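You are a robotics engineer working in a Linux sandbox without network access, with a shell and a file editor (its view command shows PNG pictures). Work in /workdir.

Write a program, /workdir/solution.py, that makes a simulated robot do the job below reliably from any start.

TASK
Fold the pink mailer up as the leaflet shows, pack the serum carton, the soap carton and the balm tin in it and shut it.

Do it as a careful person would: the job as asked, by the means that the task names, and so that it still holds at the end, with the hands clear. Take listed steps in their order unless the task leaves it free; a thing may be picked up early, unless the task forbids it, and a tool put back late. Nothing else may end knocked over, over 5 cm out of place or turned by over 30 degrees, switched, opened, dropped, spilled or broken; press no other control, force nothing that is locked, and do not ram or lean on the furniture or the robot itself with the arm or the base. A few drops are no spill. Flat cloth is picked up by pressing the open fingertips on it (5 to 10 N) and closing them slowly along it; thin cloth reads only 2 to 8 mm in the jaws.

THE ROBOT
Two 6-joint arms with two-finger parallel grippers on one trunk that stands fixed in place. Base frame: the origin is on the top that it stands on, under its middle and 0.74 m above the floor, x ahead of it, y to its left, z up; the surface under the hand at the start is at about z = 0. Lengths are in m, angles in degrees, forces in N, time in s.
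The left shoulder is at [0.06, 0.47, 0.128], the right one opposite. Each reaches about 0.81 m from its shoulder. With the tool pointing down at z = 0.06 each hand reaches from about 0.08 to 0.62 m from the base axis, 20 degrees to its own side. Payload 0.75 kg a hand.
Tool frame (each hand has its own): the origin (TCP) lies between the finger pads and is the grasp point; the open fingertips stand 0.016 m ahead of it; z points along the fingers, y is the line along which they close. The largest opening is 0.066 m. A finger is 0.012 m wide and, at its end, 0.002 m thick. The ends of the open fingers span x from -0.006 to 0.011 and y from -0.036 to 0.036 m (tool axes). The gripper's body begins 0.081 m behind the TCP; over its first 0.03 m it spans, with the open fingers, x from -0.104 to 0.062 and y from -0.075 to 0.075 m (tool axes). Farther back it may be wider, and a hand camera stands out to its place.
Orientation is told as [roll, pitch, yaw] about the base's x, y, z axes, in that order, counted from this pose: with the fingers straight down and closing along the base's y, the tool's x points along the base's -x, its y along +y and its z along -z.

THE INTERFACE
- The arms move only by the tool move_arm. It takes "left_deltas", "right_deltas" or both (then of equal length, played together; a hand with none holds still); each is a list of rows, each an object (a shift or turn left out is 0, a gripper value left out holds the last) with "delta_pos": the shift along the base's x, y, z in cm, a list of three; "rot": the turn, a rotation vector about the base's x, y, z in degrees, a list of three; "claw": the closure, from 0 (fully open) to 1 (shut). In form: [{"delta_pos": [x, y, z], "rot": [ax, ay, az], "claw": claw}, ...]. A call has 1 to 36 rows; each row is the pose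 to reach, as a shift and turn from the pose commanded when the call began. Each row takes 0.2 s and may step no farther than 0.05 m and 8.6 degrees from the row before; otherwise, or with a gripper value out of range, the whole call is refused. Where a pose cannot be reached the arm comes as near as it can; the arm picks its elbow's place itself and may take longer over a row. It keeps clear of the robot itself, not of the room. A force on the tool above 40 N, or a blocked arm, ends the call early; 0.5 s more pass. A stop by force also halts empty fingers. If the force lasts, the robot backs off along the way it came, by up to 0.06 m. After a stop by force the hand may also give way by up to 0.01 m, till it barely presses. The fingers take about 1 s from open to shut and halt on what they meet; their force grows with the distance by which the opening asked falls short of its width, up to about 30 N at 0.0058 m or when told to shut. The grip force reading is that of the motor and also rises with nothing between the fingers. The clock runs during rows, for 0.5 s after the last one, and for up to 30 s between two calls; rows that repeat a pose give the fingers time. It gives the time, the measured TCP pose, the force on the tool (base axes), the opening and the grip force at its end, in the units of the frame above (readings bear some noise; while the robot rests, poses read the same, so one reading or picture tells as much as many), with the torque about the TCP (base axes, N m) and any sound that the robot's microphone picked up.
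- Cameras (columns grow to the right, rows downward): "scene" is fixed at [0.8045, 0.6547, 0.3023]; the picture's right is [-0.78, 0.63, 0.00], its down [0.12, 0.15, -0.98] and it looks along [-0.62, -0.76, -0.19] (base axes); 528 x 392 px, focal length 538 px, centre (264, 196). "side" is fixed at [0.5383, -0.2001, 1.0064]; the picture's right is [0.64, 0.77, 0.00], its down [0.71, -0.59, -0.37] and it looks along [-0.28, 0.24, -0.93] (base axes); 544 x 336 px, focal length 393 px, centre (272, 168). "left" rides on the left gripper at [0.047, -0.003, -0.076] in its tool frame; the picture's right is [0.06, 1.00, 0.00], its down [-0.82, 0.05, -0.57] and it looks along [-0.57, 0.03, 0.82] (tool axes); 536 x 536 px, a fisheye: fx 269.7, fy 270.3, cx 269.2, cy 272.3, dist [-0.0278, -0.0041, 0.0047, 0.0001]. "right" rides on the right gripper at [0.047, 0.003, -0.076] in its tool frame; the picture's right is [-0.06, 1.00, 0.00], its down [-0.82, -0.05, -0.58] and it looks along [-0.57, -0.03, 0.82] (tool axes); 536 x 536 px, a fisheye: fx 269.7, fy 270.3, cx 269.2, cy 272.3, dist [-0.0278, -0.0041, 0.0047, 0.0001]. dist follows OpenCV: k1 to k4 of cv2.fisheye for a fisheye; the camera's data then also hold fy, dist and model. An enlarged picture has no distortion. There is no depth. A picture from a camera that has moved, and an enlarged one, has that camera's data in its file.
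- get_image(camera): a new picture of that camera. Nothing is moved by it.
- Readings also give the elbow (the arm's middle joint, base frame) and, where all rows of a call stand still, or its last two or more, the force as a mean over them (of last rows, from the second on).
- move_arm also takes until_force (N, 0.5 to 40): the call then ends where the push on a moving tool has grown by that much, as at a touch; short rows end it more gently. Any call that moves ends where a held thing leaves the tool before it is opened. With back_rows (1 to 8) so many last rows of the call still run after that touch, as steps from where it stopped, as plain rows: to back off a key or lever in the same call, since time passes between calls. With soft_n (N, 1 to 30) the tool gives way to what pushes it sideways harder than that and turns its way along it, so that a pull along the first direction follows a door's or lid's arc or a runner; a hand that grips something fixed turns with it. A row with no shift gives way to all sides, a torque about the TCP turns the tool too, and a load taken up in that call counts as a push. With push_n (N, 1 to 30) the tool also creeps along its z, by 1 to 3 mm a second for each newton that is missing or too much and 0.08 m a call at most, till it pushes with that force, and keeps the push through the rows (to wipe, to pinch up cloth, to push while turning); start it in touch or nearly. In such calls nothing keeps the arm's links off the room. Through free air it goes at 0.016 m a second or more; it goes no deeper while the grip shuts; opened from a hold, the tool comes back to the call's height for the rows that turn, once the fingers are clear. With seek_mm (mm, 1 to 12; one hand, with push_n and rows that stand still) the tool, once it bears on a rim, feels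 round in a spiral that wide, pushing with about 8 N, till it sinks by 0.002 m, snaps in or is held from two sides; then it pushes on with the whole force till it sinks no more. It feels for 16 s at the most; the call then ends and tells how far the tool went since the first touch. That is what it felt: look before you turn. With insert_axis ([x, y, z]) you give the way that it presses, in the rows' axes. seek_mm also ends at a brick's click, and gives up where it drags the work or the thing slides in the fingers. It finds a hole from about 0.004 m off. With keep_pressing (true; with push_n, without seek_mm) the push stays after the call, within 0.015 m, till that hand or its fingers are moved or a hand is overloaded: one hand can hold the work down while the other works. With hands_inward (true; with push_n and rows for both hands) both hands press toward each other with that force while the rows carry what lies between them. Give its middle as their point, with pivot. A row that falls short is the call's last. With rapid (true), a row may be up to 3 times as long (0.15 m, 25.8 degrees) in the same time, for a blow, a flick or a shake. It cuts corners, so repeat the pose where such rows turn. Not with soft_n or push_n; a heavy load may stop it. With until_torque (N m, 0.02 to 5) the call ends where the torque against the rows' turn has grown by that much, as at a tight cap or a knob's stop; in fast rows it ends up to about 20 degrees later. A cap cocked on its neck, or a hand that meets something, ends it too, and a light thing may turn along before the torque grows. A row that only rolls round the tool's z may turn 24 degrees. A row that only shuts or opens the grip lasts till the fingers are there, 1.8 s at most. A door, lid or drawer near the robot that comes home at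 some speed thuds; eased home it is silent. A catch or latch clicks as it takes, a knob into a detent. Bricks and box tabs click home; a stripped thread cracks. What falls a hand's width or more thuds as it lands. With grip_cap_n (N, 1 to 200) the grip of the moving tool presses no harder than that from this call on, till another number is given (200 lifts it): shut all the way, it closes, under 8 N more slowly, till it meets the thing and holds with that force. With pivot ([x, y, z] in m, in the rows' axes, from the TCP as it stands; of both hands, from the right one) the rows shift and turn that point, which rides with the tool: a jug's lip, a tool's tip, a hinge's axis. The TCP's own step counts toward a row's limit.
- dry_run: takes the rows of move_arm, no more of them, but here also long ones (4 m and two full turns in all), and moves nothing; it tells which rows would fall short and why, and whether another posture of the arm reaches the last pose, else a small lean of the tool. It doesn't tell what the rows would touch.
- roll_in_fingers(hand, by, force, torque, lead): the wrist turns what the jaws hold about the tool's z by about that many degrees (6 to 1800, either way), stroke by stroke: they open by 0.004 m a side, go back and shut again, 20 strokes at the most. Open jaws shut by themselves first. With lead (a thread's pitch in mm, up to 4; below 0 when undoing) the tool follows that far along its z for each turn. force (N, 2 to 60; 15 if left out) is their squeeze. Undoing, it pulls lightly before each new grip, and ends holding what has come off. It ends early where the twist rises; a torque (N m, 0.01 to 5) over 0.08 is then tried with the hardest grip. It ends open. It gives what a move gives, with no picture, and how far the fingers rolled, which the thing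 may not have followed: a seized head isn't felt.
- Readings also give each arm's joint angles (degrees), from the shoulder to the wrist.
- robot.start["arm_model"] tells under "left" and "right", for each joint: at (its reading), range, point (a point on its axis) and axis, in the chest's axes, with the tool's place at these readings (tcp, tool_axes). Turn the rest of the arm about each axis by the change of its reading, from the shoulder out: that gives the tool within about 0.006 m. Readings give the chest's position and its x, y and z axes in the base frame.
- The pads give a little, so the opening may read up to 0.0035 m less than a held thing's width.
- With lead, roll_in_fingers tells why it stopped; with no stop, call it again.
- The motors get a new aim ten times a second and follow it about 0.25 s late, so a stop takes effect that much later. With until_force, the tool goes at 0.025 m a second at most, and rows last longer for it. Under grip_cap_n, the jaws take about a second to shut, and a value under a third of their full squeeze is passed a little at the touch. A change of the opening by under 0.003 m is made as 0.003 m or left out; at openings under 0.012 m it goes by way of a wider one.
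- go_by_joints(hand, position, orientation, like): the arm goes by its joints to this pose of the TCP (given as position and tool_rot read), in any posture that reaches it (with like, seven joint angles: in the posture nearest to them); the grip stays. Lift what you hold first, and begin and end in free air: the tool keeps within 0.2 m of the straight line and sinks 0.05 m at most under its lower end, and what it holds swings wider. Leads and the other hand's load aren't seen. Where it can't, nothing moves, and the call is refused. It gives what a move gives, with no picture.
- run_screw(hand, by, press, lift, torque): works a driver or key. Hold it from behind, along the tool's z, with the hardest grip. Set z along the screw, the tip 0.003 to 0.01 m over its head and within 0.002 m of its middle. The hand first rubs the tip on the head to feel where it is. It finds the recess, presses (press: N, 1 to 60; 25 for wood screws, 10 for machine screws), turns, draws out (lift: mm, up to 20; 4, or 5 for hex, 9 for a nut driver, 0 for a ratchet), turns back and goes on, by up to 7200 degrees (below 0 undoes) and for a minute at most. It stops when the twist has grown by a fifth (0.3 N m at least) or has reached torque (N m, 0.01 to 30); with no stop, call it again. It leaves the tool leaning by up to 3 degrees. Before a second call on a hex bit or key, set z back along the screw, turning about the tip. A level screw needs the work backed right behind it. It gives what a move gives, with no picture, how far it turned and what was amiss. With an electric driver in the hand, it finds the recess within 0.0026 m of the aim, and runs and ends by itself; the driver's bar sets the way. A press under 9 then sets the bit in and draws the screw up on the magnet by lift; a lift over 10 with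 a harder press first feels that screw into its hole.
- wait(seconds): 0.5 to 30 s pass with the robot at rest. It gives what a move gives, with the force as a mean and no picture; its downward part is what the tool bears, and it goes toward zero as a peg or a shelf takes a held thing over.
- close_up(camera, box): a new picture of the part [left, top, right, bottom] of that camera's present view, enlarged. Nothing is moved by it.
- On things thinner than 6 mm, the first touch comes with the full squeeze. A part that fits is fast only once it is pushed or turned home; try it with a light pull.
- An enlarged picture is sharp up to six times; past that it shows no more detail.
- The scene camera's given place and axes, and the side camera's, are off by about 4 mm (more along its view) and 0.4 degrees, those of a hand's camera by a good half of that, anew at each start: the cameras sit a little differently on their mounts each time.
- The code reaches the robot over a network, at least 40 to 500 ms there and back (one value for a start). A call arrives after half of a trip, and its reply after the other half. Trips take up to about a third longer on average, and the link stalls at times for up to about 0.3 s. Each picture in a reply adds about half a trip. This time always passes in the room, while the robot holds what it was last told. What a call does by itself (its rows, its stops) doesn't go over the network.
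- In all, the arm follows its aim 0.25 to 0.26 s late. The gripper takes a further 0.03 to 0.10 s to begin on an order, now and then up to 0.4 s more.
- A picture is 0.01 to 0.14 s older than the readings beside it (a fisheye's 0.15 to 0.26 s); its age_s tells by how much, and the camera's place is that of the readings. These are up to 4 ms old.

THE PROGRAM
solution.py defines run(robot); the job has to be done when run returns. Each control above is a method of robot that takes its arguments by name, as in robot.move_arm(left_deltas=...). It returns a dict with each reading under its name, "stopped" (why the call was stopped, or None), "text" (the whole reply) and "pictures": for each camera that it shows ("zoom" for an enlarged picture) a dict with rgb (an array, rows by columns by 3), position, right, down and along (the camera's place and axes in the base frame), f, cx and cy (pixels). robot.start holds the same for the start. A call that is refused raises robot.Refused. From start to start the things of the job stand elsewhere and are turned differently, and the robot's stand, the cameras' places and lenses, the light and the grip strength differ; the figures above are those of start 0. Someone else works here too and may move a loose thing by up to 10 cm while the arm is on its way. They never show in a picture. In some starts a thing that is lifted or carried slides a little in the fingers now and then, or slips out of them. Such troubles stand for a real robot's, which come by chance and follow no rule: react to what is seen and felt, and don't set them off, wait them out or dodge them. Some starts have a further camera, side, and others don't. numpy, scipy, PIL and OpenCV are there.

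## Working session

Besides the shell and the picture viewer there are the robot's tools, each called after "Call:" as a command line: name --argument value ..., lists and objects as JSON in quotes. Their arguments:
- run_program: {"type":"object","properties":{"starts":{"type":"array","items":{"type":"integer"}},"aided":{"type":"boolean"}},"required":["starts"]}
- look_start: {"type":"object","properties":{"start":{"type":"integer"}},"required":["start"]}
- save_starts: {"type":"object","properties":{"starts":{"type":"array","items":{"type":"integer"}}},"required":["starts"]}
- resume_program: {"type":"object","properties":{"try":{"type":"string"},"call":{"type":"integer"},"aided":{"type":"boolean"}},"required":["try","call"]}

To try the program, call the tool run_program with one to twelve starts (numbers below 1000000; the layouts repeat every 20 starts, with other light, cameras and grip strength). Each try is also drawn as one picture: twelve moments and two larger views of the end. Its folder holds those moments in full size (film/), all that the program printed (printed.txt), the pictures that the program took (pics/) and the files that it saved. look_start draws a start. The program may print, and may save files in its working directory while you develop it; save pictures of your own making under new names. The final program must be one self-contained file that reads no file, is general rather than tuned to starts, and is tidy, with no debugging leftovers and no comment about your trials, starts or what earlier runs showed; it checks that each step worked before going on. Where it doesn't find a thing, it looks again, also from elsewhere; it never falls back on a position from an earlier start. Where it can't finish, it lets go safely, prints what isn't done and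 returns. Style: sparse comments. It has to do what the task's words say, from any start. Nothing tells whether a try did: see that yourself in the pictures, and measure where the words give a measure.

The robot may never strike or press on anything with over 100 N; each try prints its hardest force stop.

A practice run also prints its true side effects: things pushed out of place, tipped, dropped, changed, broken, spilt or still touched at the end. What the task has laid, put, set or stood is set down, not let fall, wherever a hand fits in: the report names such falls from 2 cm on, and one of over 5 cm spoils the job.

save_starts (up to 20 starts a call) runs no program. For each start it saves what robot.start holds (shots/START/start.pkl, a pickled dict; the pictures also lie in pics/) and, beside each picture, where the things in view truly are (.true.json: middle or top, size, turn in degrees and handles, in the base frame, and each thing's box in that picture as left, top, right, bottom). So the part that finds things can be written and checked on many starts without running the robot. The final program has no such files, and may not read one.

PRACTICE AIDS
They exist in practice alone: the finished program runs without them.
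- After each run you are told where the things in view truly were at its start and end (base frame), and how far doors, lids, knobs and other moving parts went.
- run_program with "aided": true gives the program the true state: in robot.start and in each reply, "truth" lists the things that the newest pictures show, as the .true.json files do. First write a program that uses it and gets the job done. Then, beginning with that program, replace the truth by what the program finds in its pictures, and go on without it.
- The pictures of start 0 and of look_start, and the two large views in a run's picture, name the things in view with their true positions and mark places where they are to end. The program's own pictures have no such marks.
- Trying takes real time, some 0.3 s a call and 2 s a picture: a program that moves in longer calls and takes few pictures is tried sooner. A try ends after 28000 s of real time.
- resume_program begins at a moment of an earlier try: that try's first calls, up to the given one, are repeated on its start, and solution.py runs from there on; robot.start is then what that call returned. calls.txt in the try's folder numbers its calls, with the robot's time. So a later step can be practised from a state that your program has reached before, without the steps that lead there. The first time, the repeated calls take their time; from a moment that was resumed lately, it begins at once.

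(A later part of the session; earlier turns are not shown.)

```bash
cd /workdir; cat dev/job.py
```

```text
# ---------------------------------------------------------------- handling

FOLD_PLACE, PACK_PLACE = vec(279, -128, 4), vec(236, -14, 0)
BOX = {'front': 90, 'back': 90, **{(name, s): 90 for name in ('front ear', 'back ear', 'outer', 'top', 'inner') for s in (1, -1)}}


def other(h): return HANDS[h == 'left']
def along(z, x): return np.c_[x, np.cross(z, x), z]
def inward(h, lean, spin=90): return ori(-90 * SIDE[h], lean, spin * SIDE[h])


def by_lower_tip(point, axes, width=OPEN, push=np.zeros(3)):
    """The pose that brings the lower of the two fingertips to this point."""
    return Pose(point + axes[:, 1] * np.sign(axes[2, 1]) * width / 2, axes, width, push)


def on_panel(pose, panel, **angles):
    """Carries a pose on the flat blank along with a panel of the erected box."""
    return pose.within(*frames({**BOX, **angles})[panel])


class Hands:
    """Moves given in the mailer's frame."""

    def __init__(self, rig, place):
        self.rig, self.place, self.angles, self.effort = rig, place, {}, 1.

    def world(self, paths): return {h: [to.within(*placed(self.place)) for to in path] for h, path in paths.items()}

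    def local(self, pose):
        p, R = placed(self.place)
        return pose.within(-R.T @ p, R.T)

    def aim(self, h): return self.local(self.rig.arms[h].aim)
    def pose(self, h): return self.local(self.rig.pose(h))
    def go(self, step=25., turn=6., hold=0, lead=.9, **paths): self.rig.go(step, turn, hold, lead, **self.world(paths))
    def travel(self, hold=0, **paths): self.rig.travel(hold=hold, **self.world(paths))

    def rise(self, h, z):
        now = self.aim(h)
        if now.at[2] < z - 1:
            self.go(**{h: [now.moved(4 * UP), now.moved(max(z - now.at[2], 4) * UP)]})

    def against(self, h, path, share=.7, **options):
        """Takes this hand along the path while the other, which holds the mailer, bears against its push."""
        holder = self.aim(other(h))
        bearing = [holder.but(push=holder.push * UP - share * to.push * [1, 1, 0]) for to in path]
        self.go(**options, **{h: path, other(h): bearing})

    def land(self, h, to, start=70):
        """Comes down on what lies at this pose, and learns the fingertips' height from the touch."""
        self.travel(**{h: [to.moved(start * UP)]})
        self.go(step=15, **{h: [to.moved(14 * UP), to.moved(7 * UP)]})
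        self.rig.settle(h, tries=2)
        self.go(step=2.5, **{h: [to.moved(-UP), to.moved(-UP).but(push=-3 * UP)]})
        arm = self.rig.arms[h]
        arm.low = np.clip(arm.low + self.pose(h).at[2] - to.at[2], -6, 6)

    def pin(self, h, to, force, start):
        """Holds the mailer down with the fingertips."""
        self.land(h, to.moved((CARD + 5 * abs(to.axes[2, 0]) + 2 * abs(to.axes[2, 1])) * UP), start)
        arm = self.rig.arms[h]
        arm.aim, arm.way, arm.trim = self.rig.pose(h).but(width=to.width), np.zeros(6), np.zeros(6)
        self.go(**{h: [self.aim(h).but(push=-force * UP)]})

    def drag(self, hands, to):
        """Slides the mailer, which these hands hold, to another place; it arrives as they ease off."""
        grips, paths = {h: self.aim(h) for h in hands}, {}
        for h, grip in grips.items():
            way = [grip.within(*placed(self.place + t * (to - self.place))) for t in (0, .02, .3, .6, .9, 1)]
            paths[h] = [b.but(push=grip.push + share * (1 - grip.push[2]) * unit(b.at - a.at + 1e-9))
                        for a, b, share in zip(way, way[1:], (.2, .35, .35, .35, .25))]
        self.rig.go(12, 3, **paths)
        self.place = to
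        self.go(hold=1, **{h: [grip.but(push=share * grip.push) for share in (.6, .3, 0)] for h, grip in grips.items()})

    def lift(self, h, hinge, out, length, angle, force):
        """Raises a flat panel by the friction of one fingertip on its edge, till the crease takes a set."""
        force *= self.effort
        axes = ori(atan(-out[1], -out[0]), 8, -90 if out[1] < 0 else 90)
        def at(a, r, force=0., width=42):
            way = out * cos(a) + UP * sin(a)
            return by_lower_tip(hinge + r * way, axes, width, -force * way)
        beside = at(0, length + 3, width=54)
        self.land(h, beside, 80)
        self.go(step=1.4, **{h: [beside.moved(3 * UP), beside.moved(.2 * UP)]})
        self.go(hold=2, **{h: [self.aim(h).but(width=42)]})
        catch = [self.aim(h).but(push=-f * out - UP) for f in (force / 3, force * 2 / 3, force)]
        self.against(h, catch)
        self.against(h, [at(a, length - 3, force) for a in np.r_[2:angle + 1:4]], lead=0)
        self.against(h, [at(angle, length), at(angle - 4, length + 14)], step=6)

    def fold(self, h, hinge, out, length, axes, width, angle, force, wait=0):
        """Gets a fingertip under a raised panel and pushes it over."""
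        def at(a, r, force=0.):
            normal = UP * cos(a) - out * sin(a)
            return by_lower_tip(hinge + r * (out * cos(a) + UP * sin(a)) + 1.5 * (UP - normal), axes, width, force * normal)
        self.travel(**{h: [at(45, length + 45)]})
        self.go(step=15, **{h: [at(8, length + 18)]})
        self.against(h, [at(a, length - 13, force * np.clip(a / 25 - 1, 0, 1)) for a in np.linspace(10, angle, 19)], step=8, hold=3)
        if wait:
            self.rig.call('wait', seconds=wait)
        self.against(h, [at(a, length - 13) for a in np.linspace(angle, 75, 8)] + [at(70, length + 20)], step=10)

    # The ears

    def sweep_front_ear(self, h):
        """Pushes the ear round its upright hinge, low down, so that the wall stays where it is."""
        s = SIDE[h]
        def at(a, force=0.):
            way, normal = vec(-sin(a), s * cos(a), 0), vec(-cos(a), -s * sin(a), 0)
            axes = ori(-s * np.interp(a, [40, 120], [135, 90]), 38, 90 * s)
            return Pose(vec(60, 94.5 * s, 16) + 44 * way - 4 * normal, axes, 0, force * normal)
        self.travel(**{h: [at(-80).moved(70 * UP)]})
        self.go(step=12, **{h: [at(a, 2 * (a > -30)) for a in np.r_[-80:131:10]]})
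        self.go(step=15, **{h: [at(a) for a in (110, 85, 60, 40)] + [at(40).moved(65 * UP)]})

    def crease_front_ear(self, h):
        """Brings the ear on round with one finger and pinches it against the wall."""
        s = SIDE[h]
        axes, hinge = inward(h, 10 if s < 0 else 18, 0), vec(60, 94.5 * s, 40)
        def at(a): return Pose(hinge + 40 * vec(-sin(a), s * cos(a), 0) + [OPEN / 2, 0, 0], axes)
        self.travel(**{h: [at(25).moved(45 * UP)]})
        self.go(step=12, **{h: [at(a) for a in np.r_[25:131:15]]})
        self.go(step=5, hold=8, **{h: [Pose(hinge + [-2, -35 * s, 0], axes, 0)]})
        self.go(step=5, **{h: [at(135)]})
        self.go(step=12, **{h: [at(a) for a in (115, 95, 75)]})

    def on_back_ear(self, angle, width=0, press=0):
        up, out = vec(-cos(angle), 0, sin(angle)), vec(sin(angle), 0, cos(angle))
        axes = ori(180, np.interp(angle, [0, 20, 70, 93], [-64, -38, 6, 27]), 180)
        return Pose(vec(-59, -94.5, 1.5) + 9 * up + 44 * out, axes, width, -press * UP)

    def raise_back_wall(self, angle):
        """Swings the wall up by its ear, gripped so near the hinge that pressing down holds the mailer in place."""
        grip = self.on_back_ear(angle, 24)
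        self.travel(right=[grip.moved(80 * UP), grip.moved(45 * UP)])
        self.go(step=12, right=[grip])
        self.rig.settle('right')
        self.go(hold=4, right=[grip.but(width=0)])
        self.go(step=4, turn=4, hold=2,
                right=[self.on_back_ear(a, 0, np.interp(a, [70, 93], [12, 14])) for a in np.linspace(angle, 93, 16)])
        # The ears now stand on the floor and the wall leans in, where it would jam the side wall.
        height = self.pose('right').at[2] + 3.3
        for _ in range(6):
            short = height - self.pose('right').at[2]
            if short > .6:
                self.go(hold=1, right=[self.aim('right').moved(.8 * short * UP).but(push=self.aim('right').push)])

    def leave_back_ear(self):
        self.go(hold=2, right=[self.aim('right').but(push=0 * UP), self.aim('right').but(width=22, push=0 * UP)])
        self.go(right=[self.aim('right').moved(vec(15, 0, 75))])

    # The side walls

    def on_side(self, h, finger, outer, top, inner, r, lean, width, force):
        """The inward (finger = 1) or outward (-1) fingertip on the inner wall, r from its crease."""
        s = SIDE[h]
        def way(a): return vec(0, s * cos(a), sin(a))
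        total = outer + top + inner
        tip = vec(8, 98 * s, 1.5) + 61.5 * way(outer) + 6 * way(outer + top) + r * way(total) + 1.5 * way(total - 90)
        return Pose(tip - finger * way(180 - lean) * width / 2, inward(h, lean), width, force * way(total + 90))

    def along_side(self, h, finger, *stages, hold=0):
        stages, path = vec(*stages), []
        for a, b in zip(stages, stages[1:]):
            n = int(max(abs(b - a)[:3].max() / 7, abs(b - a)[3] / 8, abs(b - a)[6] / 4, 1))
            path += [self.on_side(h, finger, *(a + t * (b - a))) for t in np.linspace(0, 1, n + 1)[1:]]
        self.against(h, path, .8, step=12, hold=hold)

    def raise_side(self, h):
        """Gets a finger under the lifted inner wall and pushes it up until the outer wall stands."""
        start = 0, 0, 9, 66, 35, 40, 0
        self.travel(**{h: [self.on_side(h, -1, *start).moved(60 * UP)]})
        self.go(step=15, **{h: [self.on_side(h, -1, *start)]})
        self.along_side(h, -1, start, (0, 0, 11, 42, 35, 40, 0), (0, 10, 25, 42, 35, 40, 2.5), (90, 10, 25, 42, 35, 40, 2.5))
        self.along_side(h, -1, (90, 10, 25, 42, 35, 40, 0), (25, 5, 20, 42, 35, OPEN, 0))

    def crease_top(self, h):
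        """Pushes so near the wall's two creases that the outer one has to give."""
        def at(outer, top, inner, force, lean=35): return outer, top, inner, 7.5, lean, OPEN, force
        self.go(step=10, **{h: [self.on_side(h, -1, *at(25, 5, 20, 0))]})
        self.rig.settle(h, tries=2)
        self.along_side(h, -1, at(25, 5, 20, 0), at(90, 5, 20, 3))
        self.along_side(h, -1, at(90, 5, 20, 3), at(90, 10, 25, 13), at(90, 50, 25, 14))
        self.along_side(h, -1, at(90, 50, 25, 14), at(90, 100, 25, 16, 20), hold=12)
        self.along_side(h, -1, at(90, 100, 25, 16, 20), at(88, 60, 20, 2), at(32, 48, 15, 0))
        self.go(**{h: [self.aim(h).moved(vec(0, 25 * SIDE[h], 45)), self.aim(h).moved(vec(0, 60 * SIDE[h], 70))]})

    def astride(self, h, width, z, down=0., v=95):
        return Pose(vec(8, SIDE[h] * v, z), inward(h, 0), width, -down * UP)

    def roll_side(self, h):
        """One finger stands the outer wall up, the other rolls the inner wall down over the ears."""
        s = SIDE[h]
        def at(a, r=48, lean=48, width=50, force=3.):
            normal = vec(0, -s * sin(a), cos(a))
            tip = vec(8, s * (98 + r * cos(a)), 1.5 + r * sin(a)) - 1.5 * normal
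            return by_lower_tip(tip, inward(h, lean), width, force * normal)
        def squeezing(width, z, down): return self.astride(h, width, z, down, 99.5 - max(width, 9) / 2)
        near = at(42, force=0).moved(vec(0, 55 * s, 0))
        self.travel(**{h: [near.moved(90 * UP), near]})
        self.go(step=10, **{h: [at(42, force=1)]})
        self.go(step=8, **{h: [at(a) for a in range(48, 91, 6)]})
        self.go(step=6, **{h: [at(90, 38, 35, 58, 2)]})
        self.along_side(h, 1, (90, 72, 20, 40, 35, 58, 3), (90, 92, 25, 40, 14, 48, 4), (90, 95, 40, 40, 0, 38, 4))
        self.go(step=4, hold=2, **{h: [squeezing(38, 15, 3)]})
        self.go(hold=3, **{h: [squeezing(w, 13, 5) for w in (34, 30, 26, 22, 18, 14, 10, 5, 0)]})

    def leave_side(self, h):
        """Bears down while the pinch eases, so that the slipping fingers draw the tabs into their slots."""
        self.go(**{h: [self.astride(h, 0, 13, down) for down in (10, 15)]})
        for force in (15, 10, 6):
            self.rig.limit_grip(h, force)
        self.go(hold=1, **{h: [self.astride(h, 16, 13, 8), self.astride(h, 24, 13)]})
        self.rig.limit_grip(h)
        self.go(**{h: [self.astride(h, 24, 85)]})

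    def seat_side(self, s):
        """Presses on the inner edge of the wall's top, which drives the tabs home."""
        def at(z, force=0.): return Pose(vec(14, 91 * s, z), Ry(12) @ inward('right', 8 * s, 180), 0, -force * UP)
        self.travel(right=[at(125), at(90)])
        self.go(step=5, right=[at(72)])
        self.rig.settle('right')
        self.go(step=3, hold=2, right=[at(65, f) for f in (0, 5, 10, 15, 20)])
        self.go(right=[at(66), at(90)])

    def take_side(self, h):
        self.travel(**{h: [self.astride(h, 26, 85)]})
        self.go(step=12, **{h: [self.astride(h, 26, 30)]})
        self.rig.settle(h)
        self.go(hold=4, **{h: [self.astride(h, 0, 30)]})
        self.go(**{h: [self.astride(h, 0, 30, 6)]})

    def let_side_go(self, h):
        self.go(hold=3, **{h: [self.aim(h).but(push=0 * UP), self.aim(h).but(width=24, push=0 * UP)]})
        self.rise(h, 90)

    # The lid

    def on_tuck(self, h, angle, width=0, down=0., back=0.):
        s = SIDE[h]
        axes = along(vec(cos(35), -s * sin(35), 0), vec(sin(35), s * cos(35), 0))
        return on_panel(Pose(vec(-250, 10 * s, 1.5) - back * axes[:, 2], axes, width), 'tuck', tuck=angle).but(push=-down * UP)

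    def take_tuck(self, h, angle):
        self.travel(**{h: [self.on_tuck(h, angle, 40, back=130), self.on_tuck(h, angle, 40, back=70)]})
        self.go(step=15, **{h: [self.on_tuck(h, angle, 40)]})
        self.rig.settle(h)
        self.go(hold=5, **{h: [self.on_tuck(h, angle)]})

    def crease_tuck(self, h):
        self.go(hold=2, **{h: [self.on_tuck(h, a, 0, 8) for a in range(0, 106, 5)]})
        self.go(**{h: [self.on_tuck(h, a, 0, 8) for a in range(100, 54, -5)]})

    def leave_tuck(self, h, angle):
        self.go(hold=2, **{h: [self.on_tuck(h, angle), self.on_tuck(h, angle, 24)]})
        self.go(**{h: [self.on_tuck(h, angle, 24, back=110)]})

    def on_wing(self, h, angle, force=0.):
        s, width = SIDE[h], 12 + 40 * max(sin(angle), 0)
        at = vec(40 * sin(angle) - 59.5 - width / 2, s * (89 + 40 * cos(angle)), 119)
        return Pose(at, ori(-87 * s, 68), width, force * vec(max(cos(angle), 0), -s * sin(angle), 0))

    def pinch_wing(self, h):
        """Brings the wing round with one finger and pinches it against the lid."""
        start = self.on_wing(h, -45)
        self.travel(**{h: [start.moved(vec(30, 95 * SIDE[h], 50)), start.moved(vec(0, 45 * SIDE[h], 5)), start]})
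        self.rig.settle(h, tries=2)
        self.against(h, [self.on_wing(h, a, np.interp(a, [-10, 15], [0, 2.5])) for a in range(-41, 156, 7)], step=8)
        self.against(h, [self.on_wing(h, 180).moved(vec(8, 0, 0)).but(width=0)], hold=5)

    def leave_wing(self, h):
        path = [self.on_wing(h, a) for a in range(165, 74, -10)]
        self.go(step=8, **{h: path + [path[-1].moved(vec(0, 60 * SIDE[h], 25))]})

    def shut_lid(self):
        """One finger bends the tuck under and the other brings the lid down, with the left hand behind the box."""
        def spot(panel, u, tuck, lid, force, off=0.):
            return on_panel(Pose(vec(u, 15, -off), DOWN, 0, force * UP), panel, tuck=tuck, lid=lid)

        def held(tip, finger, slope, width, push):
            return Pose(tip - finger * width / 2 * vec(cos(slope), 0, -sin(slope)), Ry(slope) @ ori(90, 15), width, push)

        def bending(tuck, off=0.):
            front = spot('tuck', -263, tuck, 0, np.interp(tuck, [55, 105], [0, 5]), off)
            return held(front.at, 1, np.interp(tuck, [60, 107], [-5, -22]), np.interp(tuck, [60, 107], [46, 35]), front.push)

        def corner(lid):
            front = spot('tuck', -263, 107, lid, 5)
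            rear = spot('lid', np.interp(lid, [0, 50], [-216, -203]), 107, lid, min(lid / 10, 3))
            way = front.at - rear.at
            return held(front.at, 1, atan(-way[2], way[0]), np.linalg.norm(way), front.push + rear.push)

        def pressing(lid, slope, width, force, off=0.):
            rear = spot('lid', -203, 90, lid, force, off)
            return held(rear.at, -1, slope, width, rear.push)

        def both(path, hold=0):
            self.go(step=6, hold=hold, right=path, left=[stop.but(push=vec(max(.2 * to.push[2] - to.push[0], 0), 0, 0)) for to in path])

        stop = Pose(vec(-63, 32, 45), ori(-47 - np.clip(self.place[2], -8, 8), 72), 0)
        self.travel(left=[stop.moved(vec(-30, 160, 80)), stop.moved(vec(-20, 40, 15)), stop.moved(vec(-6, 0, 0))],
                    right=[bending(40, 25).moved(vec(0, -150, 40)), bending(40, 25), bending(40, 4)])
        self.rig.settle(*HANDS)
        both([bending(t) for t in range(44, 108, 7)])
        both([corner(a) for a in range(2, 69, 3)])
        both([pressing(68, 24, 48, 4), pressing(69, 20, OPEN, 4)], 1)
        both([pressing(a, np.interp(a, [70, 85], [18, 0]), OPEN, 5) for a in range(71, 91, 2)] + [pressing(90, 0, OPEN, 9)], 10)
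        both([pressing(90, 0, OPEN, 0), pressing(90, 0, OPEN, 0, 20)])
        self.go(left=[stop.moved(vec(-20, 40, 10)), stop.moved(vec(-45, 140, 60))])
```

```bash
cd /workdir; cat dev/base.py dev/rig.py dev/model.py dev/devx.py
```

```text
import contextlib
import re
from typing import NamedTuple
import cv2
import numpy as np
from scipy import ndimage as ndi
from scipy.optimize import least_squares
from scipy.spatial.transform import Rotation

HANDS = ('left', 'right')
SIDE = {'left': 1, 'right': -1}
DOWN = np.diag([-1., 1., -1.])
UP = np.array([0., 0., 1.])


def vec(*a): return np.array(a, float)
def unit(v): return v / np.linalg.norm(v)
def sin(a): return np.sin(np.radians(a))
def cos(a): return np.cos(np.radians(a))
def atan(y, x): return np.degrees(np.arctan2(y, x))
def wrap(a): return (a + 180) % 360 - 180
def rv(v): return cv2.Rodrigues(np.radians(np.array(v, float)))[0]
def vr(R): return np.degrees(Rotation.from_matrix(R).as_rotvec())
def Rx(a): return np.array([[1, 0, 0], [0, cos(a), -sin(a)], [0, sin(a), cos(a)]])
def Ry(a): return np.array([[cos(a), 0, sin(a)], [0, 1, 0], [-sin(a), 0, cos(a)]])
def Rz(a): return np.array([[cos(a), -sin(a), 0], [sin(a), cos(a), 0], [0, 0, 1]])
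def rpy(a): return Rz(a[2]) @ Ry(a[1]) @ Rx(a[0]) @ DOWN


def ori(heading, lean, spin=0):
    """Fingers leaning from straight down toward heading; with no spin they close level."""
    return Rz(heading) @ Ry(-lean) @ Rz(spin) @ DOWN


class Arm:
    def __init__(self, name):
        self.name = name
        self.offset = np.zeros(6)   # true joint angles less their readings
        self.mount = np.zeros(6)    # the hand camera's shift and turn on its mount
        self.way = np.zeros(6)      # which way each joint last moved, -1 to 1
        self.trim = np.zeros(6)
        self.low = 0.               # how much lower than reckoned its fingertips are
        self.sent = self.aim = None
        self.lost = False           # after a stop, the commanded pose is known only roughly


class Rig:
    """Moves both fingertip points to true poses, making up for joint offsets, sag and friction."""

    def __init__(self, robot):
        self.robot, self.reply = robot, robot.start
        self.arms = {h: Arm(h) for h in HANDS}
        self.carrying, self.heard = False, 0
        self.scene_fix = np.zeros(6)    # how the scene camera sits on its mount
        for h in HANDS:
            self.resync(h)

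    def call(self, name, **args):
        try:
            reply = getattr(self.robot, name)(**args)
        except self.robot.Refused as refusal:
            self.give_up(str(refusal))
        if 'left_position' in reply:
            self.reply = reply
        self.heard += reply['text'].count('click')
        return reply

    def read(self, h):
        return 1000 * vec(*self.reply[h + '_position']), rpy(self.reply[h + '_tool_rot'])

    def joints(self, h): return ik(h, *self.read(h))
    def width(self, h): return 1000 * self.reply[h + '_grip_width']
    def force(self, h): return vec(*self.reply[h + '_wrist_force'])

    def pose(self, h):
        p, R = fk(h, self.joints(h) + self.arms[h].offset)
        return Pose(p + R @ TIP - self.arms[h].low * UP, R, self.width(h))

    def wanted(self, h, to): return ik(h, *to.moved(self.arms[h].low * UP).tool) - self.arms[h].offset

    def halted(self, h, width):
        """After a stop, the commanded pose is the measured one raised by most of the arm's sag."""
        q = self.joints(h)
        return Pose(*fk(h, q - .8 * droop(h, q)[0]), width)

    def resync(self, h):
        arm = self.arms[h]
        width = arm.aim.width if arm.aim else OPEN
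        arm.sent, arm.aim, arm.trim = self.halted(h, width), self.pose(h).but(width=width), np.zeros(6)

    def give_up(self, why):
        for h, arm in self.arms.items():
            self.resync(h)
            arm.lost = True
        raise Stuck(why)

    def jump(self, h, to):
        """Goes through free air by the joints, which also makes the commanded pose known."""
        arm = self.arms[h]
        at, turn = fk(h, self.wanted(h, to))
        angles = Rotation.from_matrix(turn @ DOWN).as_euler('xyz', degrees=True)
        self.call('go_by_joints', hand=h, position=(at / 1000).tolist(), orientation=angles.tolist())
        arm.sent, arm.aim = Pose(at, turn, arm.aim.width), Pose(to.at, to.axes, arm.aim.width)
        arm.trim, arm.lost = np.zeros(6), False

    def send(self, rows, **options):
        """Plays the commanded poses; goes on where card merely slipped from between the fingers."""
        while rows:
            rows = divided(rows, {h: self.arms[h].sent for h in rows}, 48, 8.4)
            deltas, done = {}, min(36, *map(len, rows.values()))
            for h, poses in rows.items():
                p0, R0 = self.arms[h].sent[:2]
                deltas[h + '_deltas'] = [{'delta_pos': ((to.at - p0) / 10).tolist(), 'rot': vr(to.axes @ R0.T).tolist(),
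                                          'claw': float(np.clip(1 - to.width / OPEN, 0, 1))} for to in poses[:done]]
                self.arms[h].sent = poses[done - 1]
            reply = self.call('move_arm', **deltas, **options)
            if reply['stopped'] or re.search('measured one|out of reach', reply['text']):
                slipped = re.search(r'row (\d+) .*left the tool', reply['stopped'] or '')
                if self.carrying or not slipped:
                    self.give_up(reply['stopped'] or 'a hand fell short of its aim')
                count, done = max(map(len, rows.values())), max(min(int(slipped[1]), done) - 1, 0)
                for h, arm in self.arms.items():
                    rows.setdefault(h, [arm.sent] * count)
                    arm.sent, arm.lost = self.halted(h, rows[h][done].width), True
            rows = {h: poses[done:] for h, poses in rows.items() if poses[done:]}

    def go(self, step=25., turn=6., hold=0, lead=.9, **paths):
        """The hands pass the poses of their paths together; lead is the share of the joints' friction made up for."""
        rows, steps = {}, divided(paths, {h: self.arms[h].aim for h in paths}, step, turn)
        for h, poses in {h: [reachable(h, to) for to in poses] for h, poses in steps.items()}.items():
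            arm, last, rows[h] = self.arms[h], self.joints(h), []
            still = all(np.allclose(to.at, arm.aim.at) and np.allclose(to.axes, arm.aim.axes) for to in poses)
            for to in poses:
                q = self.wanted(h, to)
                if not still:
                    arm.way, last = np.clip(arm.way + (q - last) / .12, -1, 1), q
                rows[h].append(self.command(h, to, lead))
            rows[h] += rows[h][-1:] * hold
            arm.aim = poses[-1]
        self.send(rows)

    def command(self, h, to, lead=.9):
        arm, q = self.arms[h], self.wanted(h, to)
        sag, band = droop(h, q, to.push)
        return Pose(*fk(h, q - sag + arm.way * band * lead + arm.trim), to.width)

    def travel(self, step=35., hold=0, **paths):
        """Like go, but the hands turn the way round that their joints allow."""
        for h in paths:
            if self.arms[h].lost:
                self.jump(h, reachable(h, self.pose(h).moved(10 * UP)))
        fine, now = {h: [] for h in paths}, {h: self.arms[h].aim for h in paths}
        for i in range(max(map(len, paths.values()))):
            to = {h: path[min(i, len(path) - 1)] for h, path in paths.items()}
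            ends = {h: [ik(h, *pose.tool) for pose in (now[h], to[h])] for h in paths}
            n = max(max(np.linalg.norm(to[h].at - now[h].at) / step, abs(b - a).max() / 7) for h, (a, b) in ends.items())
            for h, (a, b) in ends.items():
                for t in np.linspace(0, 1, int(n) + 2)[1:]:
                    pose = now[h].toward(to[h], t)
                    fine[h].append(pose.but(axes=fk(h, a + t * (b - a))[1]) if abs(a - b)[[3, 5]].max() > 60 else pose)
            now = to
        for h in paths:
            self.arms[h].trim = np.zeros(6)
        self.go(step=45, turn=8, hold=hold, **fine)

    def limit_grip(self, h, force=200): self.send({h: [self.arms[h].sent] * 2}, grip_cap_n=force)
    def miss(self, h): return self.pose(h).at - self.arms[h].aim.at

    def settle(self, *hands, tolerance=.8, tries=3):
        """Works the last few millimetres off in free air."""
        for _ in range(tries):
            rows = {}
            for h in hands:
                arm = self.arms[h]
                if np.linalg.norm(self.miss(h)) > tolerance:
                    error = self.wanted(h, arm.aim) - self.joints(h)
                    error[abs(error) < [.04, .04, .05, .15, .1, .5]] = 0
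                    onward = error * arm.way > .8 * abs(error)
                    arm.trim = np.clip(arm.trim + error * np.where(onward, 1, .4), -1, 1)
                    arm.way = np.where(error != 0, np.sign(error), arm.way)
                    rows[h] = [self.command(h, arm.aim)]
            if rows:
                self.send(rows)

    def camera(self, picture, name):
        """The picture with its camera's calibrated place in mm, and how far off that may still be."""
        axes = Rotation.from_matrix(np.c_[picture['right'], picture['down'], picture['along']]).as_matrix()
        view = dict(picture, name=name, position=1000 * picture['position'], axes=axes, doubt=np.repeat([.7, .15], 3))
        if name not in HANDS:
            return dict(shifted(view, self.scene_fix), doubt=np.repeat([1, .12], 3))
        p, R = self.read(name)
        view['joints'] = self.joints(name)
        view['seat'] = R.T @ (view['position'] - p), R.T @ axes
        view['position'], view['axes'] = seated(view, self.arms[name].offset, self.arms[name].mount)
        return view

    def look(self, name):
        return develop(self.camera(self.call('get_image', camera=name)['pictures'][name], name))

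    def zoom(self, centre, half):
        """The scene camera's enlarged picture of what lies this far round a point."""
        view = self.camera(self.robot.start['pictures']['scene'], 'scene')
        size = vec(*view['rgb'].shape[1::-1])
        reach = size * np.clip(half * view['f'] / ((centre - view['position']) @ view['axes'][:, 2]) / size[1], 1 / 12, 1 / 2)
        middle = np.clip(project(view, centre), reach, size - reach)
        reply = self.call('close_up', camera='scene', box=[*map(float, middle - reach), *map(float, middle + reach)])
        return develop(self.camera(reply['pictures']['zoom'], 'scene'))


def seated(view, offset, mount):
    p, R = fk(view['name'], view['joints'] + offset)
    return p + R @ (view['seat'][0] + mount[:3]), R @ rv(mount[3:]) @ view['seat'][1]
# ---------------------------------------------------------------- the mailer
# Its frame: the middle of its floor, u toward the front wall, v to the left of that, z up.

CARD = 3.


def both_sides(points): return vec(*points, *[(u, -v) for u, v in points[::-1]])


def blank():
    """Panels by name: (parent, hinge point, hinge axis, outline on the flat blank)."""
    ear = vec((62.3, 94.5), (62.3, 146.3), (66.3, 150.3), (102.4, 150.3), (115.6, 125.8), (118.2, 94.5))
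    wing = vec((-122.8, 87.8), (-123.6, 94.6), (-126.4, 102.6), (-133.2, 112.6), (-142, 120.6), (-154, 128.6),
               (-171.6, 138.8), (-209.6, 138.8), (-227.2, 87.8))
    inner = both_sides([(165.5, 56.4), (225.2, 53.6), (225.2, 42.4), (228, 40.6), (228, 21.8), (225.2, 20)])[:, ::-1]
    panels = {
        'floor': (None, None, None, both_sides([(59, 98), (-59, 98)])),
        'front': ('floor', (59, 0), (0, -1), both_sides([(109.6, 2), (114.5, 9), (120.3, 10.7), (120.3, 95), (59, 95)])),
        'back': ('floor', (-59, 0), (0, 1), both_sides([(-59, 95), (-119.7, 95)])),
        'lid': ('back', (-119.7, 0), (0, 1), both_sides([(-119.7, 87.8), (-234, 87.8)])),
        'tuck': ('lid', (-234, 0), (0, 1),
                 both_sides([(-234, 82.4), (-269, 82.4), (-277, 81), (-283.3, 76.5), (-287.7, 70), (-289.2, 62)]))}
    for s in (1, -1):
        panels['front ear', s] = 'front', (0, 94.5 * s), (s, 0), ear * [1, s]
        panels['back ear', s] = 'back', (0, 94.5 * s), (s, 0), ear * [-1, s]
        panels['outer', s] = 'floor', (0, 98 * s), (s, 0), both_sides([(98 * s, 60.4), (159.5 * s, 60.4)])[:, ::-1]
        panels['top', s] = ('outer', s), (0, 159.5 * s), (s, 0), both_sides([(159.5 * s, 56.6), (165.5 * s, 56.4)])[:, ::-1]
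        panels['inner', s] = ('top', s), (0, 165.5 * s), (s, 0), inner * [1, s]
        panels['wing', s] = 'lid', (0, 87.8 * s), (s, 0), wing * [1, s]
    return panels


PANELS = blank()
SLOTS = [vec((18.4, 89.7), (43.6, 89.7), (43.6, 94.5), (18.4, 94.5)) * [a, b] for a in (1, -1) for b in (1, -1)]


def placed(place):
    """The mailer's frame from (x, y, heading)."""
    return vec(place[0], place[1], 0), Rz(place[2])


def frames(angles, floor=(np.zeros(3), np.eye(3))):
    out = {'floor': floor}
    for name, (parent, point, axis, _) in PANELS.items():
        if parent:
            (p, R), hinge, turn = out[parent], vec(*point, CARD / 2), rv(vec(*axis, 0) * angles.get(name, 0.))
            out[name] = p + R @ (hinge - turn @ hinge), R @ turn
    return out




# ---- dev only
import sys, traceback, pickle, time
np.set_printoptions(suppress=True,linewidth=200,precision=1)
SHORT={'front wall':'front','back wall':'back','lid':'lid'}
for _w,_s in (('left',-1),('right',1)):
    for _a,_b in (('front ear','front ear'),('back ear','back ear'),('outer wall','outer'),('wall top','top'),('inner wall','inner'),('lid wing','wing')): SHORT[_w+' '+_a]=(_b,_s)
def truth(r): return {t['name'].replace('pink mailer ',''):t for t in r.get('truth',[])}
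def tangles(r): return {SHORT.get(k,'tuck' if 'tuck' in k or 'flap' in k else k):t['now'] for k,t in truth(r).items() if 'now' in t}
def sname(k): return k if isinstance(k,str) else ''.join(w[:2] for w in k[0].split())+'+-'[k[1]<0]
def tplace(T):
    c=np.array(T['pink mailer']['centre'])[:2]*1000; a=wrap(2*(T['pink mailer']['yaw']-90))/2
    loc={'front wall':(59,0),'back wall':(-59,0),'left outer wall':(0,-98),'right outer wall':(0,98)}
    A=np.array([(0,0)]+[loc[k] for k in loc if k in T]); B=np.array([c]+[np.array(T[k]['pivot'][:2])*1000 for k in loc if k in T])
    return least_squares(lambda x:np.r_[(A@Rz(x[2])[:2,:2].T+x[:2]-B).ravel(),(x[2]-a)*1.0],[*c,a]).x
DRY=False
class D: chunk={}; log=[]; looks=[]; marks={}; job=None; gauge=np.zeros(3); known={}; rig=None
def packed(view):
    v={k:x for k,x in view.items() if k not in('pink','light','rgb','tint')}; v['png']=cv2.imencode('.png',view['rgb'])[1]; return v
_call0=Rig.call
def _call(self,name,**args):
    reply=_call0(self,name,**args)
    D.known.update(truth(reply)); D.rig=self
    st=[(f.name,f.lineno) for f in traceback.extract_stack()[:-1] if f.filename.endswith('solution.py') and f.name not in('<lambda>','send','_chunked','go','travel','<module>','run')]
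    D.log.append(dict(name=name,stack=st,args={k:(len(v) if 'deltas' in k else v) for k,v in args.items()},reply={k:v for k,v in reply.items() if k not in('pictures','arm_model')},
        aim={h:tuple(a.aim) for h,a in self.arms.items()},pose={h:tuple(self.pose(h)) for h in HANDS},low={h:a.low for h,a in self.arms.items()},place=None if D.job is None else D.job.place.copy()))
    return reply
Rig.call=_call
def state_of(job):
    return dict(t=job.rig.reply['t'],p=job.rig.reply['right_position'],arms={h:dict(vars(a),aim=tuple(a.aim),sent=tuple(a.sent)) for h,a in job.rig.arms.items()},calls=len(D.log)+D.base,gauge=D.gauge,known=dict(D.known),
        job={k:pickle.loads(pickle.dumps(v)) for k,v in vars(job).items() if k not in('rig','shape','taken')},scene_fix=job.rig.scene_fix,heard=job.rig.heard,scene=dict(D.scene,rgb=D.scene['rgb'][...,:0]))
def restore(robot,S):
    rig=Rig(robot); rig.scene_fix=S['scene_fix']; rig.heard=S.get('heard',0); robot.start.setdefault('pictures',{})['scene']=D.scene=S['scene']
    for h,a in S['arms'].items():
        vars(rig.arms[h]).update(a)
        for k in ('aim','sent'): setattr(rig.arms[h],k,Pose(*a[k]))
    job=Job(rig,S['job']['place']); vars(job).update(S['job']); D.gauge=S['gauge']; D.known=dict(S['known']); D.base=S['calls']
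    return job
_camera=Rig.camera; D.views=[]
def _cam(self,picture,name):
    v=_camera(self,picture,name)
    if picture is not D.scene: D.views.append(v)
    return v
Rig.camera=_cam
def recorded(f,tag):
    def g(job,*a):
        D.views=[]; place,angles=job.place.copy(),dict(job.angles); out=f(job,*a)
        fresh={}
        for e in D.log[-len(D.views):]: fresh.update(truth(e['reply']))
        L=dict(tag=tag,call=len(D.log)+D.base,step=D.step,hand=a[0] if tag=='mailer' else 'left',names=a[1:] if tag=='mailer' else (a[0].name,),views=[packed(v) for v in D.views],place=place,angles=angles,truth=dict(D.known),fresh=fresh,gauge=D.gauge,
            poses={k:tuple(job.rig.pose(k)) for k in HANDS},out=out,fixed=True)
        if tag=='mailer': L.update(fit=job.shape.fit,got=(job.shape.place,job.shape.angles))
        D.looks.append(L); return out
    return g
_send=Rig.send
def _chunked(self,rows,**o):
    names=[f.name for f in traceback.extract_stack()]
    n=max([c for k,c in D.chunk.items() if k in names]+[0])
    if not n or DRY: return _send(self,rows,**o)
    for i in range(0,max(map(len,rows.values())),n): _send(self,{h:r[i:i+n] for h,r in rows.items()},**o)
Rig.send=_chunked
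def dry_spot(job,item):
    if job.aim('left').at[1]<100: return Pose(vec(*item.spot,CARD),np.eye(3)).within(*placed(job.place))[:2]
    return vec({'b':341,'so':268}.get(item.name[0],268 if item.name[1]=='o' else 198),225,9),Rz(float(__import__('os').environ.get('YAW',90)))
def dev_run(robot,first=None,last=None,chunk={},flat=False):
    D.chunk=chunk; D.base=0; D.step='calibrate'; D.known.update(truth(robot.start)); job=None; D.scene=robot.start.get('pictures',{}).get('scene')
    if DRY: _seat=Job.seat_side; Job.seat_side=lambda j,s:(_seat(j,s),setattr(j.rig,'heard',2))
    if DRY: Job.measure=lambda *a:True; Job.spot=dry_spot; Job.gripping=lambda *a:None; Job.slide_of=lambda *a:np.zeros(3)
    else: Job.measure=recorded(Job.measure,'mailer'); Job.spot=recorded(Job.spot,'item'); Job.slide_of=recorded(Job.slide_of,'held')
    try:
        if first and not flat: job=restore(robot,min(STATES,key=lambda S:abs(S.get('t',0)-robot.start['t'])+1000*abs(vec(*S.get('p',[0,0,0]))-robot.start['right_position']).sum()))
        elif DRY: rig=Rig(robot); [rig.jump(h,PARK[h]) for h in HANDS]; job=Job(rig,vec(*D.dry_place))
        else:
            rig=Rig(robot); job=Job(rig,calibrate(rig))
            if 'pink mailer' in D.known: D.gauge=job.place-tplace(D.known)
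        D.job=job
        S=list(job.stages()); names=[s[0].__name__+('_'+getattr(s[1],'name',s[1]).split()[0] if s[1] else '') for s in S]
        if flat:
            job.place=vec(250,10,0); job.angles={('outer',1):90}; Job.measure=lambda *a:True; Job.see=lambda j,h,*a:j.rise(h,135)
        elif not first: job.see('right')
        for name,stage in list(zip(names,S))[names.index(first) if first else 0:names.index(last)+1 if last else None]:
            D.step=name; D.marks[name]=state_of(job)
            if DRY: print('\n==',name,file=sys.stderr)
            job.do(*stage)
        print('DONE',D.step); D.marks['end']=state_of(job)
    except Stuck as e:
        print('STUCK in',D.step,e)
        if DRY: raise
    finally:
        if not DRY: pickle.dump(dict(log=D.log,looks=D.looks,marks=D.marks,base=D.base,gauge=D.gauge),open('dev.pkl','wb'))
```

```bash
cd /workdir; cat dev/track.py dev/items.py
```

```text
NAMES = list(PANELS)
HINGES = {name: (vec(*point, CARD / 2), vec(*axis, 0)) for name, (parent, point, axis, _) in PANELS.items() if parent}


def panel_map():
    labels = np.full((1280, 1280), -1, np.int16)
    for k, (*_, outline) in enumerate(PANELS.values()):
        cv2.fillPoly(labels, [np.round(((outline[:, ::-1] + 320) * 2 - .5) * 16).astype(np.int32)], k, shift=4)
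    return labels


LABELS = panel_map()


def panel_at(points):
    i = np.clip((points + 320) * 2, 0, 1279).astype(int)
    return LABELS[i[..., 0], i[..., 1]]


def edge_points():
    """Points along the panels' outlines: panel, panel across the crease (or -1), place and outward normal."""
    rows = []
    for k, (*_, outline) in enumerate(PANELS.values()):
        for a, b in zip(outline, np.roll(outline, -1, 0)):
            count, out = round(np.linalg.norm(b - a) / 6), unit(b - a)[::-1] * [1, -1]
            for t in (np.arange(count) + .5) / max(count, 1):
                p = a + t * (b - a)
                n = -out if panel_at(p + 1.2 * out) == k else out
                rows.append((k, panel_at(p + .8 * n), *p, 0, *n, 0))
    rows = vec(*rows)
    return rows[:, 0].astype(int), rows[:, 1].astype(int), rows[:, 2:5], rows[:, 5:]


EDGE_PANEL, EDGE_NEXT, EDGE_AT, EDGE_OUT = edge_points()


def carried(*names):
    """Which panels swing with these creases."""
    moved = set(names)
    for name, (parent, *_) in PANELS.items():
        if parent in moved:
            moved.add(name)
    return np.array([name in moved for name in NAMES])


class Shape:
    """The mailer at a place, with its creases at given angles."""

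    def __init__(self, place, angles):
        self.place, self.angles = place, angles
        self.frames = frames(angles, placed(place))
        self.P, self.R = (np.array([self.frames[name][i] for name in NAMES]) for i in (0, 1))

    def nearest(self, eye, points):
        """How far along each sight line the first panel lies, with the given point at 1."""
        start, way = np.einsum('kji,kj->ki', self.R, eye - self.P)[:, None], (points - eye) @ self.R
        t = (CARD / 2 - start[..., 2]) / (way[..., 2] + 1e-9)
        hit = panel_at(start[..., :2] + t[..., None] * way[..., :2]) == np.arange(len(NAMES))[:, None]
        return np.where(hit & (t > 0), t, np.inf).min(0)

    def edges(self, view, panels):
        """Those edges of the panels that the view should show."""
        eye, pick = view['position'], panels[EDGE_PANEL]
        k, beyond = EDGE_PANEL[pick], EDGE_NEXT[pick]
        R, face = self.R[k], self.R[k, :, 2]
        out = np.einsum('nij,nj->ni', R, EDGE_OUT[pick])
        points = self.P[k] + np.einsum('nij,nj->ni', R, EDGE_AT[pick] + CARD / 2 * UP)
        sight = (points - eye) / np.linalg.norm(points - eye, axis=1, keepdims=True)
        facing = -(face * sight).sum(1)
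        bend = np.where(beyond < 0, 0, atan(-(self.R[beyond, :, 2] * out).sum(1), (self.R[beyond, :, 2] * face).sum(1)))
        points += np.sign(facing)[:, None] * CARD / 2 * (face - out * np.clip(bend / 90, -1, 1)[:, None])
        along = np.cross(face, out)
        aside = np.cross(along, sight)
        aside *= np.sign((aside * out).sum(1, keepdims=True)) / np.linalg.norm(aside, axis=1, keepdims=True)
        at = project(view, points)
        normal = (project(view, points + along) - at)[:, ::-1] * [1, -1]
        normal *= np.sign(((project(view, points + aside) - at) * normal).sum(1, keepdims=True))
        normal /= np.linalg.norm(normal, axis=1, keepdims=True) + 1e-9
        seen = ((self.nearest(eye, points - 2 * aside) > 1 - 1 / np.linalg.norm(points - eye, axis=1)) & (abs(facing) > .08)
                & ((beyond < 0) | (abs(bend) > 30)) & (sample(view['light'], at - 3 * normal, 0) > .2))
        rim = np.isinf(self.nearest(eye, points + 5 * aside))
        return dict(panel=k[seen], points=points[seen], aside=aside[seen], at=at[seen], normal=normal[seen], rim=rim[seen])


def edge_strength(view, edges, reach):
    """Along each edge's normal, how much the picture looks like that edge; NaN where something dark hides it."""
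    steps = np.arange(-reach - 2.5, reach + 2.51, .5)
    line = edges['at'][:, None] + edges['normal'][:, None] * steps[:, None]
    pink, light = sample(view['pink'], line).clip(0, 1), sample(view['light'], line)
    inside, outside = np.s_[:, 2:-8], np.s_[:, 8:-2]
    drop, shade = pink[inside] - pink[outside], abs(np.log(light[inside] / light[outside]))
    strength = np.where(edges['rim'][:, None], 1.6 * drop, np.maximum(2.2 * drop, 3 * shade + abs(drop)) * (pink[inside] > .5))
    dark = (light < .33) & (pink < .8) | (light < .16)
    return steps[5:-5], np.where(dark[:, :-10] | dark[:, 10:] & (light[:, 10:] < .28), np.nan, strength)


def agreement(shape, views, panels):
    total = 0.
    for view in views:
        edges = shape.edges(view, panels)
        strength = edge_strength(view, edges, 1.5)[1]
        clear = ~np.isnan(strength).any(1)
        total += (strength[clear].max(1, initial=0).clip(0, 1) - np.where(edges['rim'], .5, .4)[clear]).sum()
    return total


def search_place(shape, views, panels, reach, turn, step):
    """The place nearby at which the most of the outline has pink inside it and none outside."""
    shifts = np.stack(np.meshgrid(*[np.arange(-reach, reach + 1, step)] * 2, [0]), -1).reshape(-1, 1, 3)
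    turns, centre = np.arange(-turn, turn + .1, step / 2), placed(shape.place)[0]
    score = np.zeros((len(turns), len(shifts)))
    for view in views:
        edges = shape.edges(dict(view, light=np.ones_like(view['light'])), panels)
        votes = np.where(view['light'] < .3, 0, view['pink'].clip(.2, .7) * 4 - 1.8)
        for sign in (1, -1):
            points = (edges['points'] - sign * step * edges['aside'])[edges['rim']][::1 + step // 4] - centre
            for i, a in enumerate(turns):
                score[i] += sign * sample(votes, project(view, centre + shifts + points @ Rz(a).T), 0).sum(1)
    i, j = np.unravel_index(score.argmax(), score.shape)
    return shape.place + [*shifts[j, 0, :2], turns[i]]


def refine(shape, views, panels, doubts, reach=(9, 6, 4, 3, 2), loose=30):
    """Draws the model's edges onto those in the views, whose cameras may be a little off; also tells how well they fit."""
    names, first = list(doubts), shape
    prior = np.r_[loose, loose, loose / 2, list(doubts.values()), np.concatenate([view['doubt'] for view in views])]
    x, n = np.zeros(len(prior)), 3 + len(names)
    for wide in reach:
        rows, gaps, noise, found = [], [], [], []
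        for i, view in enumerate(views):
            view = shifted(view, x[n + 6 * i:])
            edges = shape.edges(view, panels)
            steps, strength = edge_strength(view, edges, wide)
            clear = ~np.isnan(strength[:, len(steps) // 2])
            strength = np.nan_to_num(strength)
            best = (strength.clip(0, 1.2) + .3 * strength - .25 * (steps / wide) ** 2).argmax(1)
            good = strength[np.arange(len(best)), best] > .4
            found.append((good & (abs(steps[best]) < 1.6))[clear & edges['rim']])
            points, panel = edges['points'][good], edges['panel'][good]
            pull = np.stack([((project(view, points + e) - edges['at'][good]) * edges['normal'][good]).sum(1) for e in np.eye(3)], 1)
            J = np.zeros((len(points), len(x)))
            J[:, :2], J[:, 2] = pull[:, :2], np.radians(np.cross(points - shape.P[0], pull)[:, 2])
            for j, name in enumerate(names, 3):
                (p, R), (hinge, axis) = shape.frames[name], HINGES[name]
                J[:, j] = np.radians(np.cross(points - p - R @ hinge, pull) @ R @ axis) * carried(name)[panel]
            J[:, n + 6 * i:n + 6 * i + 6] = -np.c_[pull, np.radians(np.cross(points - view['position'], pull))]
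            rows.append(J)
            gaps.append(steps[best][good])
            noise.append(np.where(edges['rim'], 2, 5)[good])
        J, gaps, noise, change = np.concatenate(rows), np.concatenate(gaps), np.concatenate(noise), 0 * x
        for scale in (wide, wide / 2, wide / 3, wide / 3):
            weighted = J.T / noise ** 2 / (1 + ((gaps - J @ change) / scale) ** 2)
            spread = np.linalg.inv(weighted @ J + np.diag(prior ** -2))
            change = spread @ (weighted @ gaps - x / prior ** 2)
        x += change
        shape = Shape(first.place + x[:3], {**first.angles, **{name: first.angles.get(name, 0) + a for name, a in zip(names, x[3:])}})
    shape.cameras, shape.fit = x[n:].reshape(-1, 6), sum(map(np.sum, found)) / max(sum(map(len, found)), 80)
    shape.found, shape.rims = [int(f.sum()) for f in found], [len(f) for f in found]  # dev
    return shape


def side_wall(s, *angles): return {(name, s): a for name, a in zip(('outer', 'top', 'inner'), angles)}


def guesses(name):
    """The ways in which a crease may stand; a side wall's three are tried together."""
    if name[0] == 'outer':
        return [side_wall(name[1], a, b * .6, b * .4) for a in range(0, 73, 6) for b in range(0, 136, 9)] + [side_wall(name[1], 90, 85, 95)]
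    if name == 'lid':
        return [{name: a, 'tuck': 90 if a > 60 else 55} for a in range(0, 91, 3)]
    return [{name: a} for a in range(-60 if name[0] == 'front ear' else 0, 125, 3)]


def shown(angles):
    """All panels but those inside a closed side wall or under the shut lid."""
    hidden = [(ear, s) for s in (1, -1) for ear in ('front ear', 'back ear') if angles.get(('outer', s), 0) > 80]
    if angles.get('lid', 0) > 80:
        hidden += ['tuck'] + [(name, s) for s in (1, -1) for name in ('wing', 'inner')]
    return ~carried(*hidden)


def follow(shape, views, names, reach=12, turn=4, step=3):
    """Finds the mailer near where it was, then the named creases' angles."""
    def doubts(angles, panels): return {name: 3 for name, a in angles.items() if (a or name in names) and panels[NAMES.index(name)]}
    steady = shown(shape.angles) & ~carried(*names)
    place = search_place(shape, views, steady, reach, turn, step)
    shape = refine(Shape(place, shape.angles), views, steady, doubts(shape.angles, steady))
    aligned, angles = [shifted(view, change) for view, change in zip(views, shape.cameras)], shape.angles
    for i, name in enumerate(names):
        panels = carried(name) & ~carried(*names[i + 1:])
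        angles = max(({**angles, **guess} for guess in guesses(name)),
                     key=lambda guess: agreement(Shape(shape.place, guess), aligned, panels & shown(guess)))
    return refine(Shape(shape.place, angles), views, shown(angles), doubts(angles, shown(angles)), (5, 4, 3, 2))


# ---------------------------------------------------------------- the things to pack

BOARD = 9.


class Item(NamedTuple):
    name: str
    size: np.ndarray
    ink: callable   # how much a tint is that of its print
    spot: tuple     # its place in the box
    lean: float     # the hand leans away from the lid and tilts away from the side wall
    tilt: float
    off: float      # where it is gripped along its length

    @property
    def round(self): return self.size[0] == self.size[1]

    @property
    def grip(self): return Pose(vec(self.off, 0, 9), ori(180, self.lean, 180), min(self.size[1] + 26, OPEN))

    def skin(self):
        """Points on its print (0), on its label (1) and just outside its print (2), each with the way it shows."""
        a, b, high = self.size / [2, 2, 1]
        if self.round:
            rows = [(r * cos(t), r * sin(t), high, *UP, kind) for t in range(0, 360, 15)
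                    for r, kind in ((10, 1), (16.7, 1), (18.7, 0), (20.6, 0), (22.6, 2))]
        else:
            rows = []
            for s in (1, -1):
                for x, kind in ((.25 * a, 1), (.68 * a - 1, 1), (.68 * a + 1, 0), (a - 1, 0)):
                    rows += [(s * x, y, high, *UP, kind) for y in np.linspace(-1, 1, 4) * (b - 1 - 2 * kind)]
                    rows += [(s * x, t * b, z, 0, t, 0, kind) for t in (1, -1) for z in (1 + 2 * kind, high - 4)]
                for z, out in ((0, 1), (high, -1)):
                    rows += [(s * x, t * (b + 1), z, 0, t * out, 0, 2) for t in (1, -1) for x in (.76 * a, .92 * a)]
                    rows += [(s * (a + 1), y, z, s * out, 0, 0, 2) for y in (-b / 2, b / 2)]
                rows += [(s * a, y, z, s, 0, 0, 0) for y in (1 - b, b - 1) for z in (1, high - 4)]
        rows = vec(*rows)
        return rows[:, :3], rows[:, 3:6], rows[:, 6]


ITEMS = (Item('balm tin', vec(48, 48, 22), lambda red, blue: np.minimum(.05 - blue - 2 * red, 3 * red - .18) / .3, (22, -5), 0, 0, 0),
         Item('soap carton', vec(68, 44, 22), lambda red, blue: np.minimum(blue - .6 * red, 2 * red) / .28, (-19, 45), 19, 7, 0),
         Item('serum carton', vec(96, 29, 29), lambda red, blue: (-red - .04 - np.maximum(blue, 0)) / .17, (-2, -53), 15, -7, -8))


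class Finder:
    """Rates poses of an item by how well its print and white label fall on those colours in a view."""

    def __init__(self, item, view):
        red, blue = view['tint']
        self.item, self.view, self.skin = item, view, item.skin()
        self.ink = item.ink(red, blue).clip(0, 1) * (view['light'] > .16)
        self.white = (1.4 - np.hypot(red, blue) / .22).clip(0, 1) * (view['light'] / .5).clip(.3, 1)

    def rate(self, P, R):
        points, normals, kinds = self.skin
        points, normals = P[:, None] + points @ R.swapaxes(1, 2), normals @ R.swapaxes(1, 2)
        sight, at = self.view['position'] - points, project(self.view, points)
        weight = ((normals * sight).sum(-1) / np.linalg.norm(sight, axis=-1)).clip(1e-6, .4)
        ink, white, spill = (np.average(sample(image, at[:, kinds == k], 0), 1, weight[:, kinds == k])
                             for k, image in enumerate((self.ink, self.white, self.ink)))
        return np.sqrt(ink * white) * (1 - .3 * spill)

    def climb(self, p, R, free):
        """Improves a pose by the free ones of its own shifts x, y, z and turns about them; gives its rating first."""
        moves = np.stack(np.meshgrid(*[(0, 1, -1) if f else (0,) for f in free]), -1).reshape(-1, 6)
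        for step in (4, 4, 2, 2, 2, 2, 1, 1, 1, 1, .5, .5, .5, .25, .25):
            P, turns = p + step * moves[:, :3] @ R.T, R @ Rotation.from_rotvec(step * moves[:, 3:], degrees=True).as_matrix()
            rating = self.rate(P, turns)
            p, R = P[rating.argmax()], turns[rating.argmax()]
        return rating.max(), p, R

    def search(self):
        """Its place and axes where it lies within the left hand's part of the table, or None."""
        length, _, high = self.item.size
        arm = 0 if self.item.round else .42 * length
        free = 1, 1, 0, 0, 0, arm
        x, y = np.meshgrid(np.arange(100, 480, 2.), np.arange(-180, 460, 2.))
        top = sample(self.ink, project(self.view, np.stack([x, y, 0 * x + BOARD + high], -1)), 0)
        blobs, found = ndi.label(cv2.dilate(top, np.ones((3, 3))) > .4)[0], [(0, None, None)]
        shifts = np.stack(np.meshgrid(*[np.arange(-8, 9, 4) if arm else np.arange(-20, 21, 2)] * 2, 0), -1).reshape(-1, 3)
        turns = np.repeat([Rz(a) for a in range(0, 360 if arm else 1, 6)], len(shifts), 0)
        for k in 1 + np.argsort(-np.bincount(blobs.ravel())[1:])[:5]:
            P = vec(x[blobs == k].mean(), y[blobs == k].mean(), BOARD) + arm * turns[:, :, 0] + np.resize(shifts, (len(turns), 3))
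            i = self.rate(P, turns).argmax()
            found.append(self.climb(P[i], turns[i], free))
        rating, p, R = max(found, key=lambda pose: pose[0])
        if rating > .45 and not self.on_board(p):
            rating, p, R = self.climb(vec(*p[:2], CARD / 2), R, free)
        self.rating = rating  # dev
        return (p, R) if rating > .55 else None

    def on_board(self, p):
        ring = project(self.view, p + (self.item.size[0] / 2 + 8) * vec(*[Rz(a)[0] for a in range(0, 360, 5)]))
        red, blue = (sample(tint, ring, 0) for tint in self.view['tint'])
        return ((red > .12) & (blue < -.15)).mean() > .2
```

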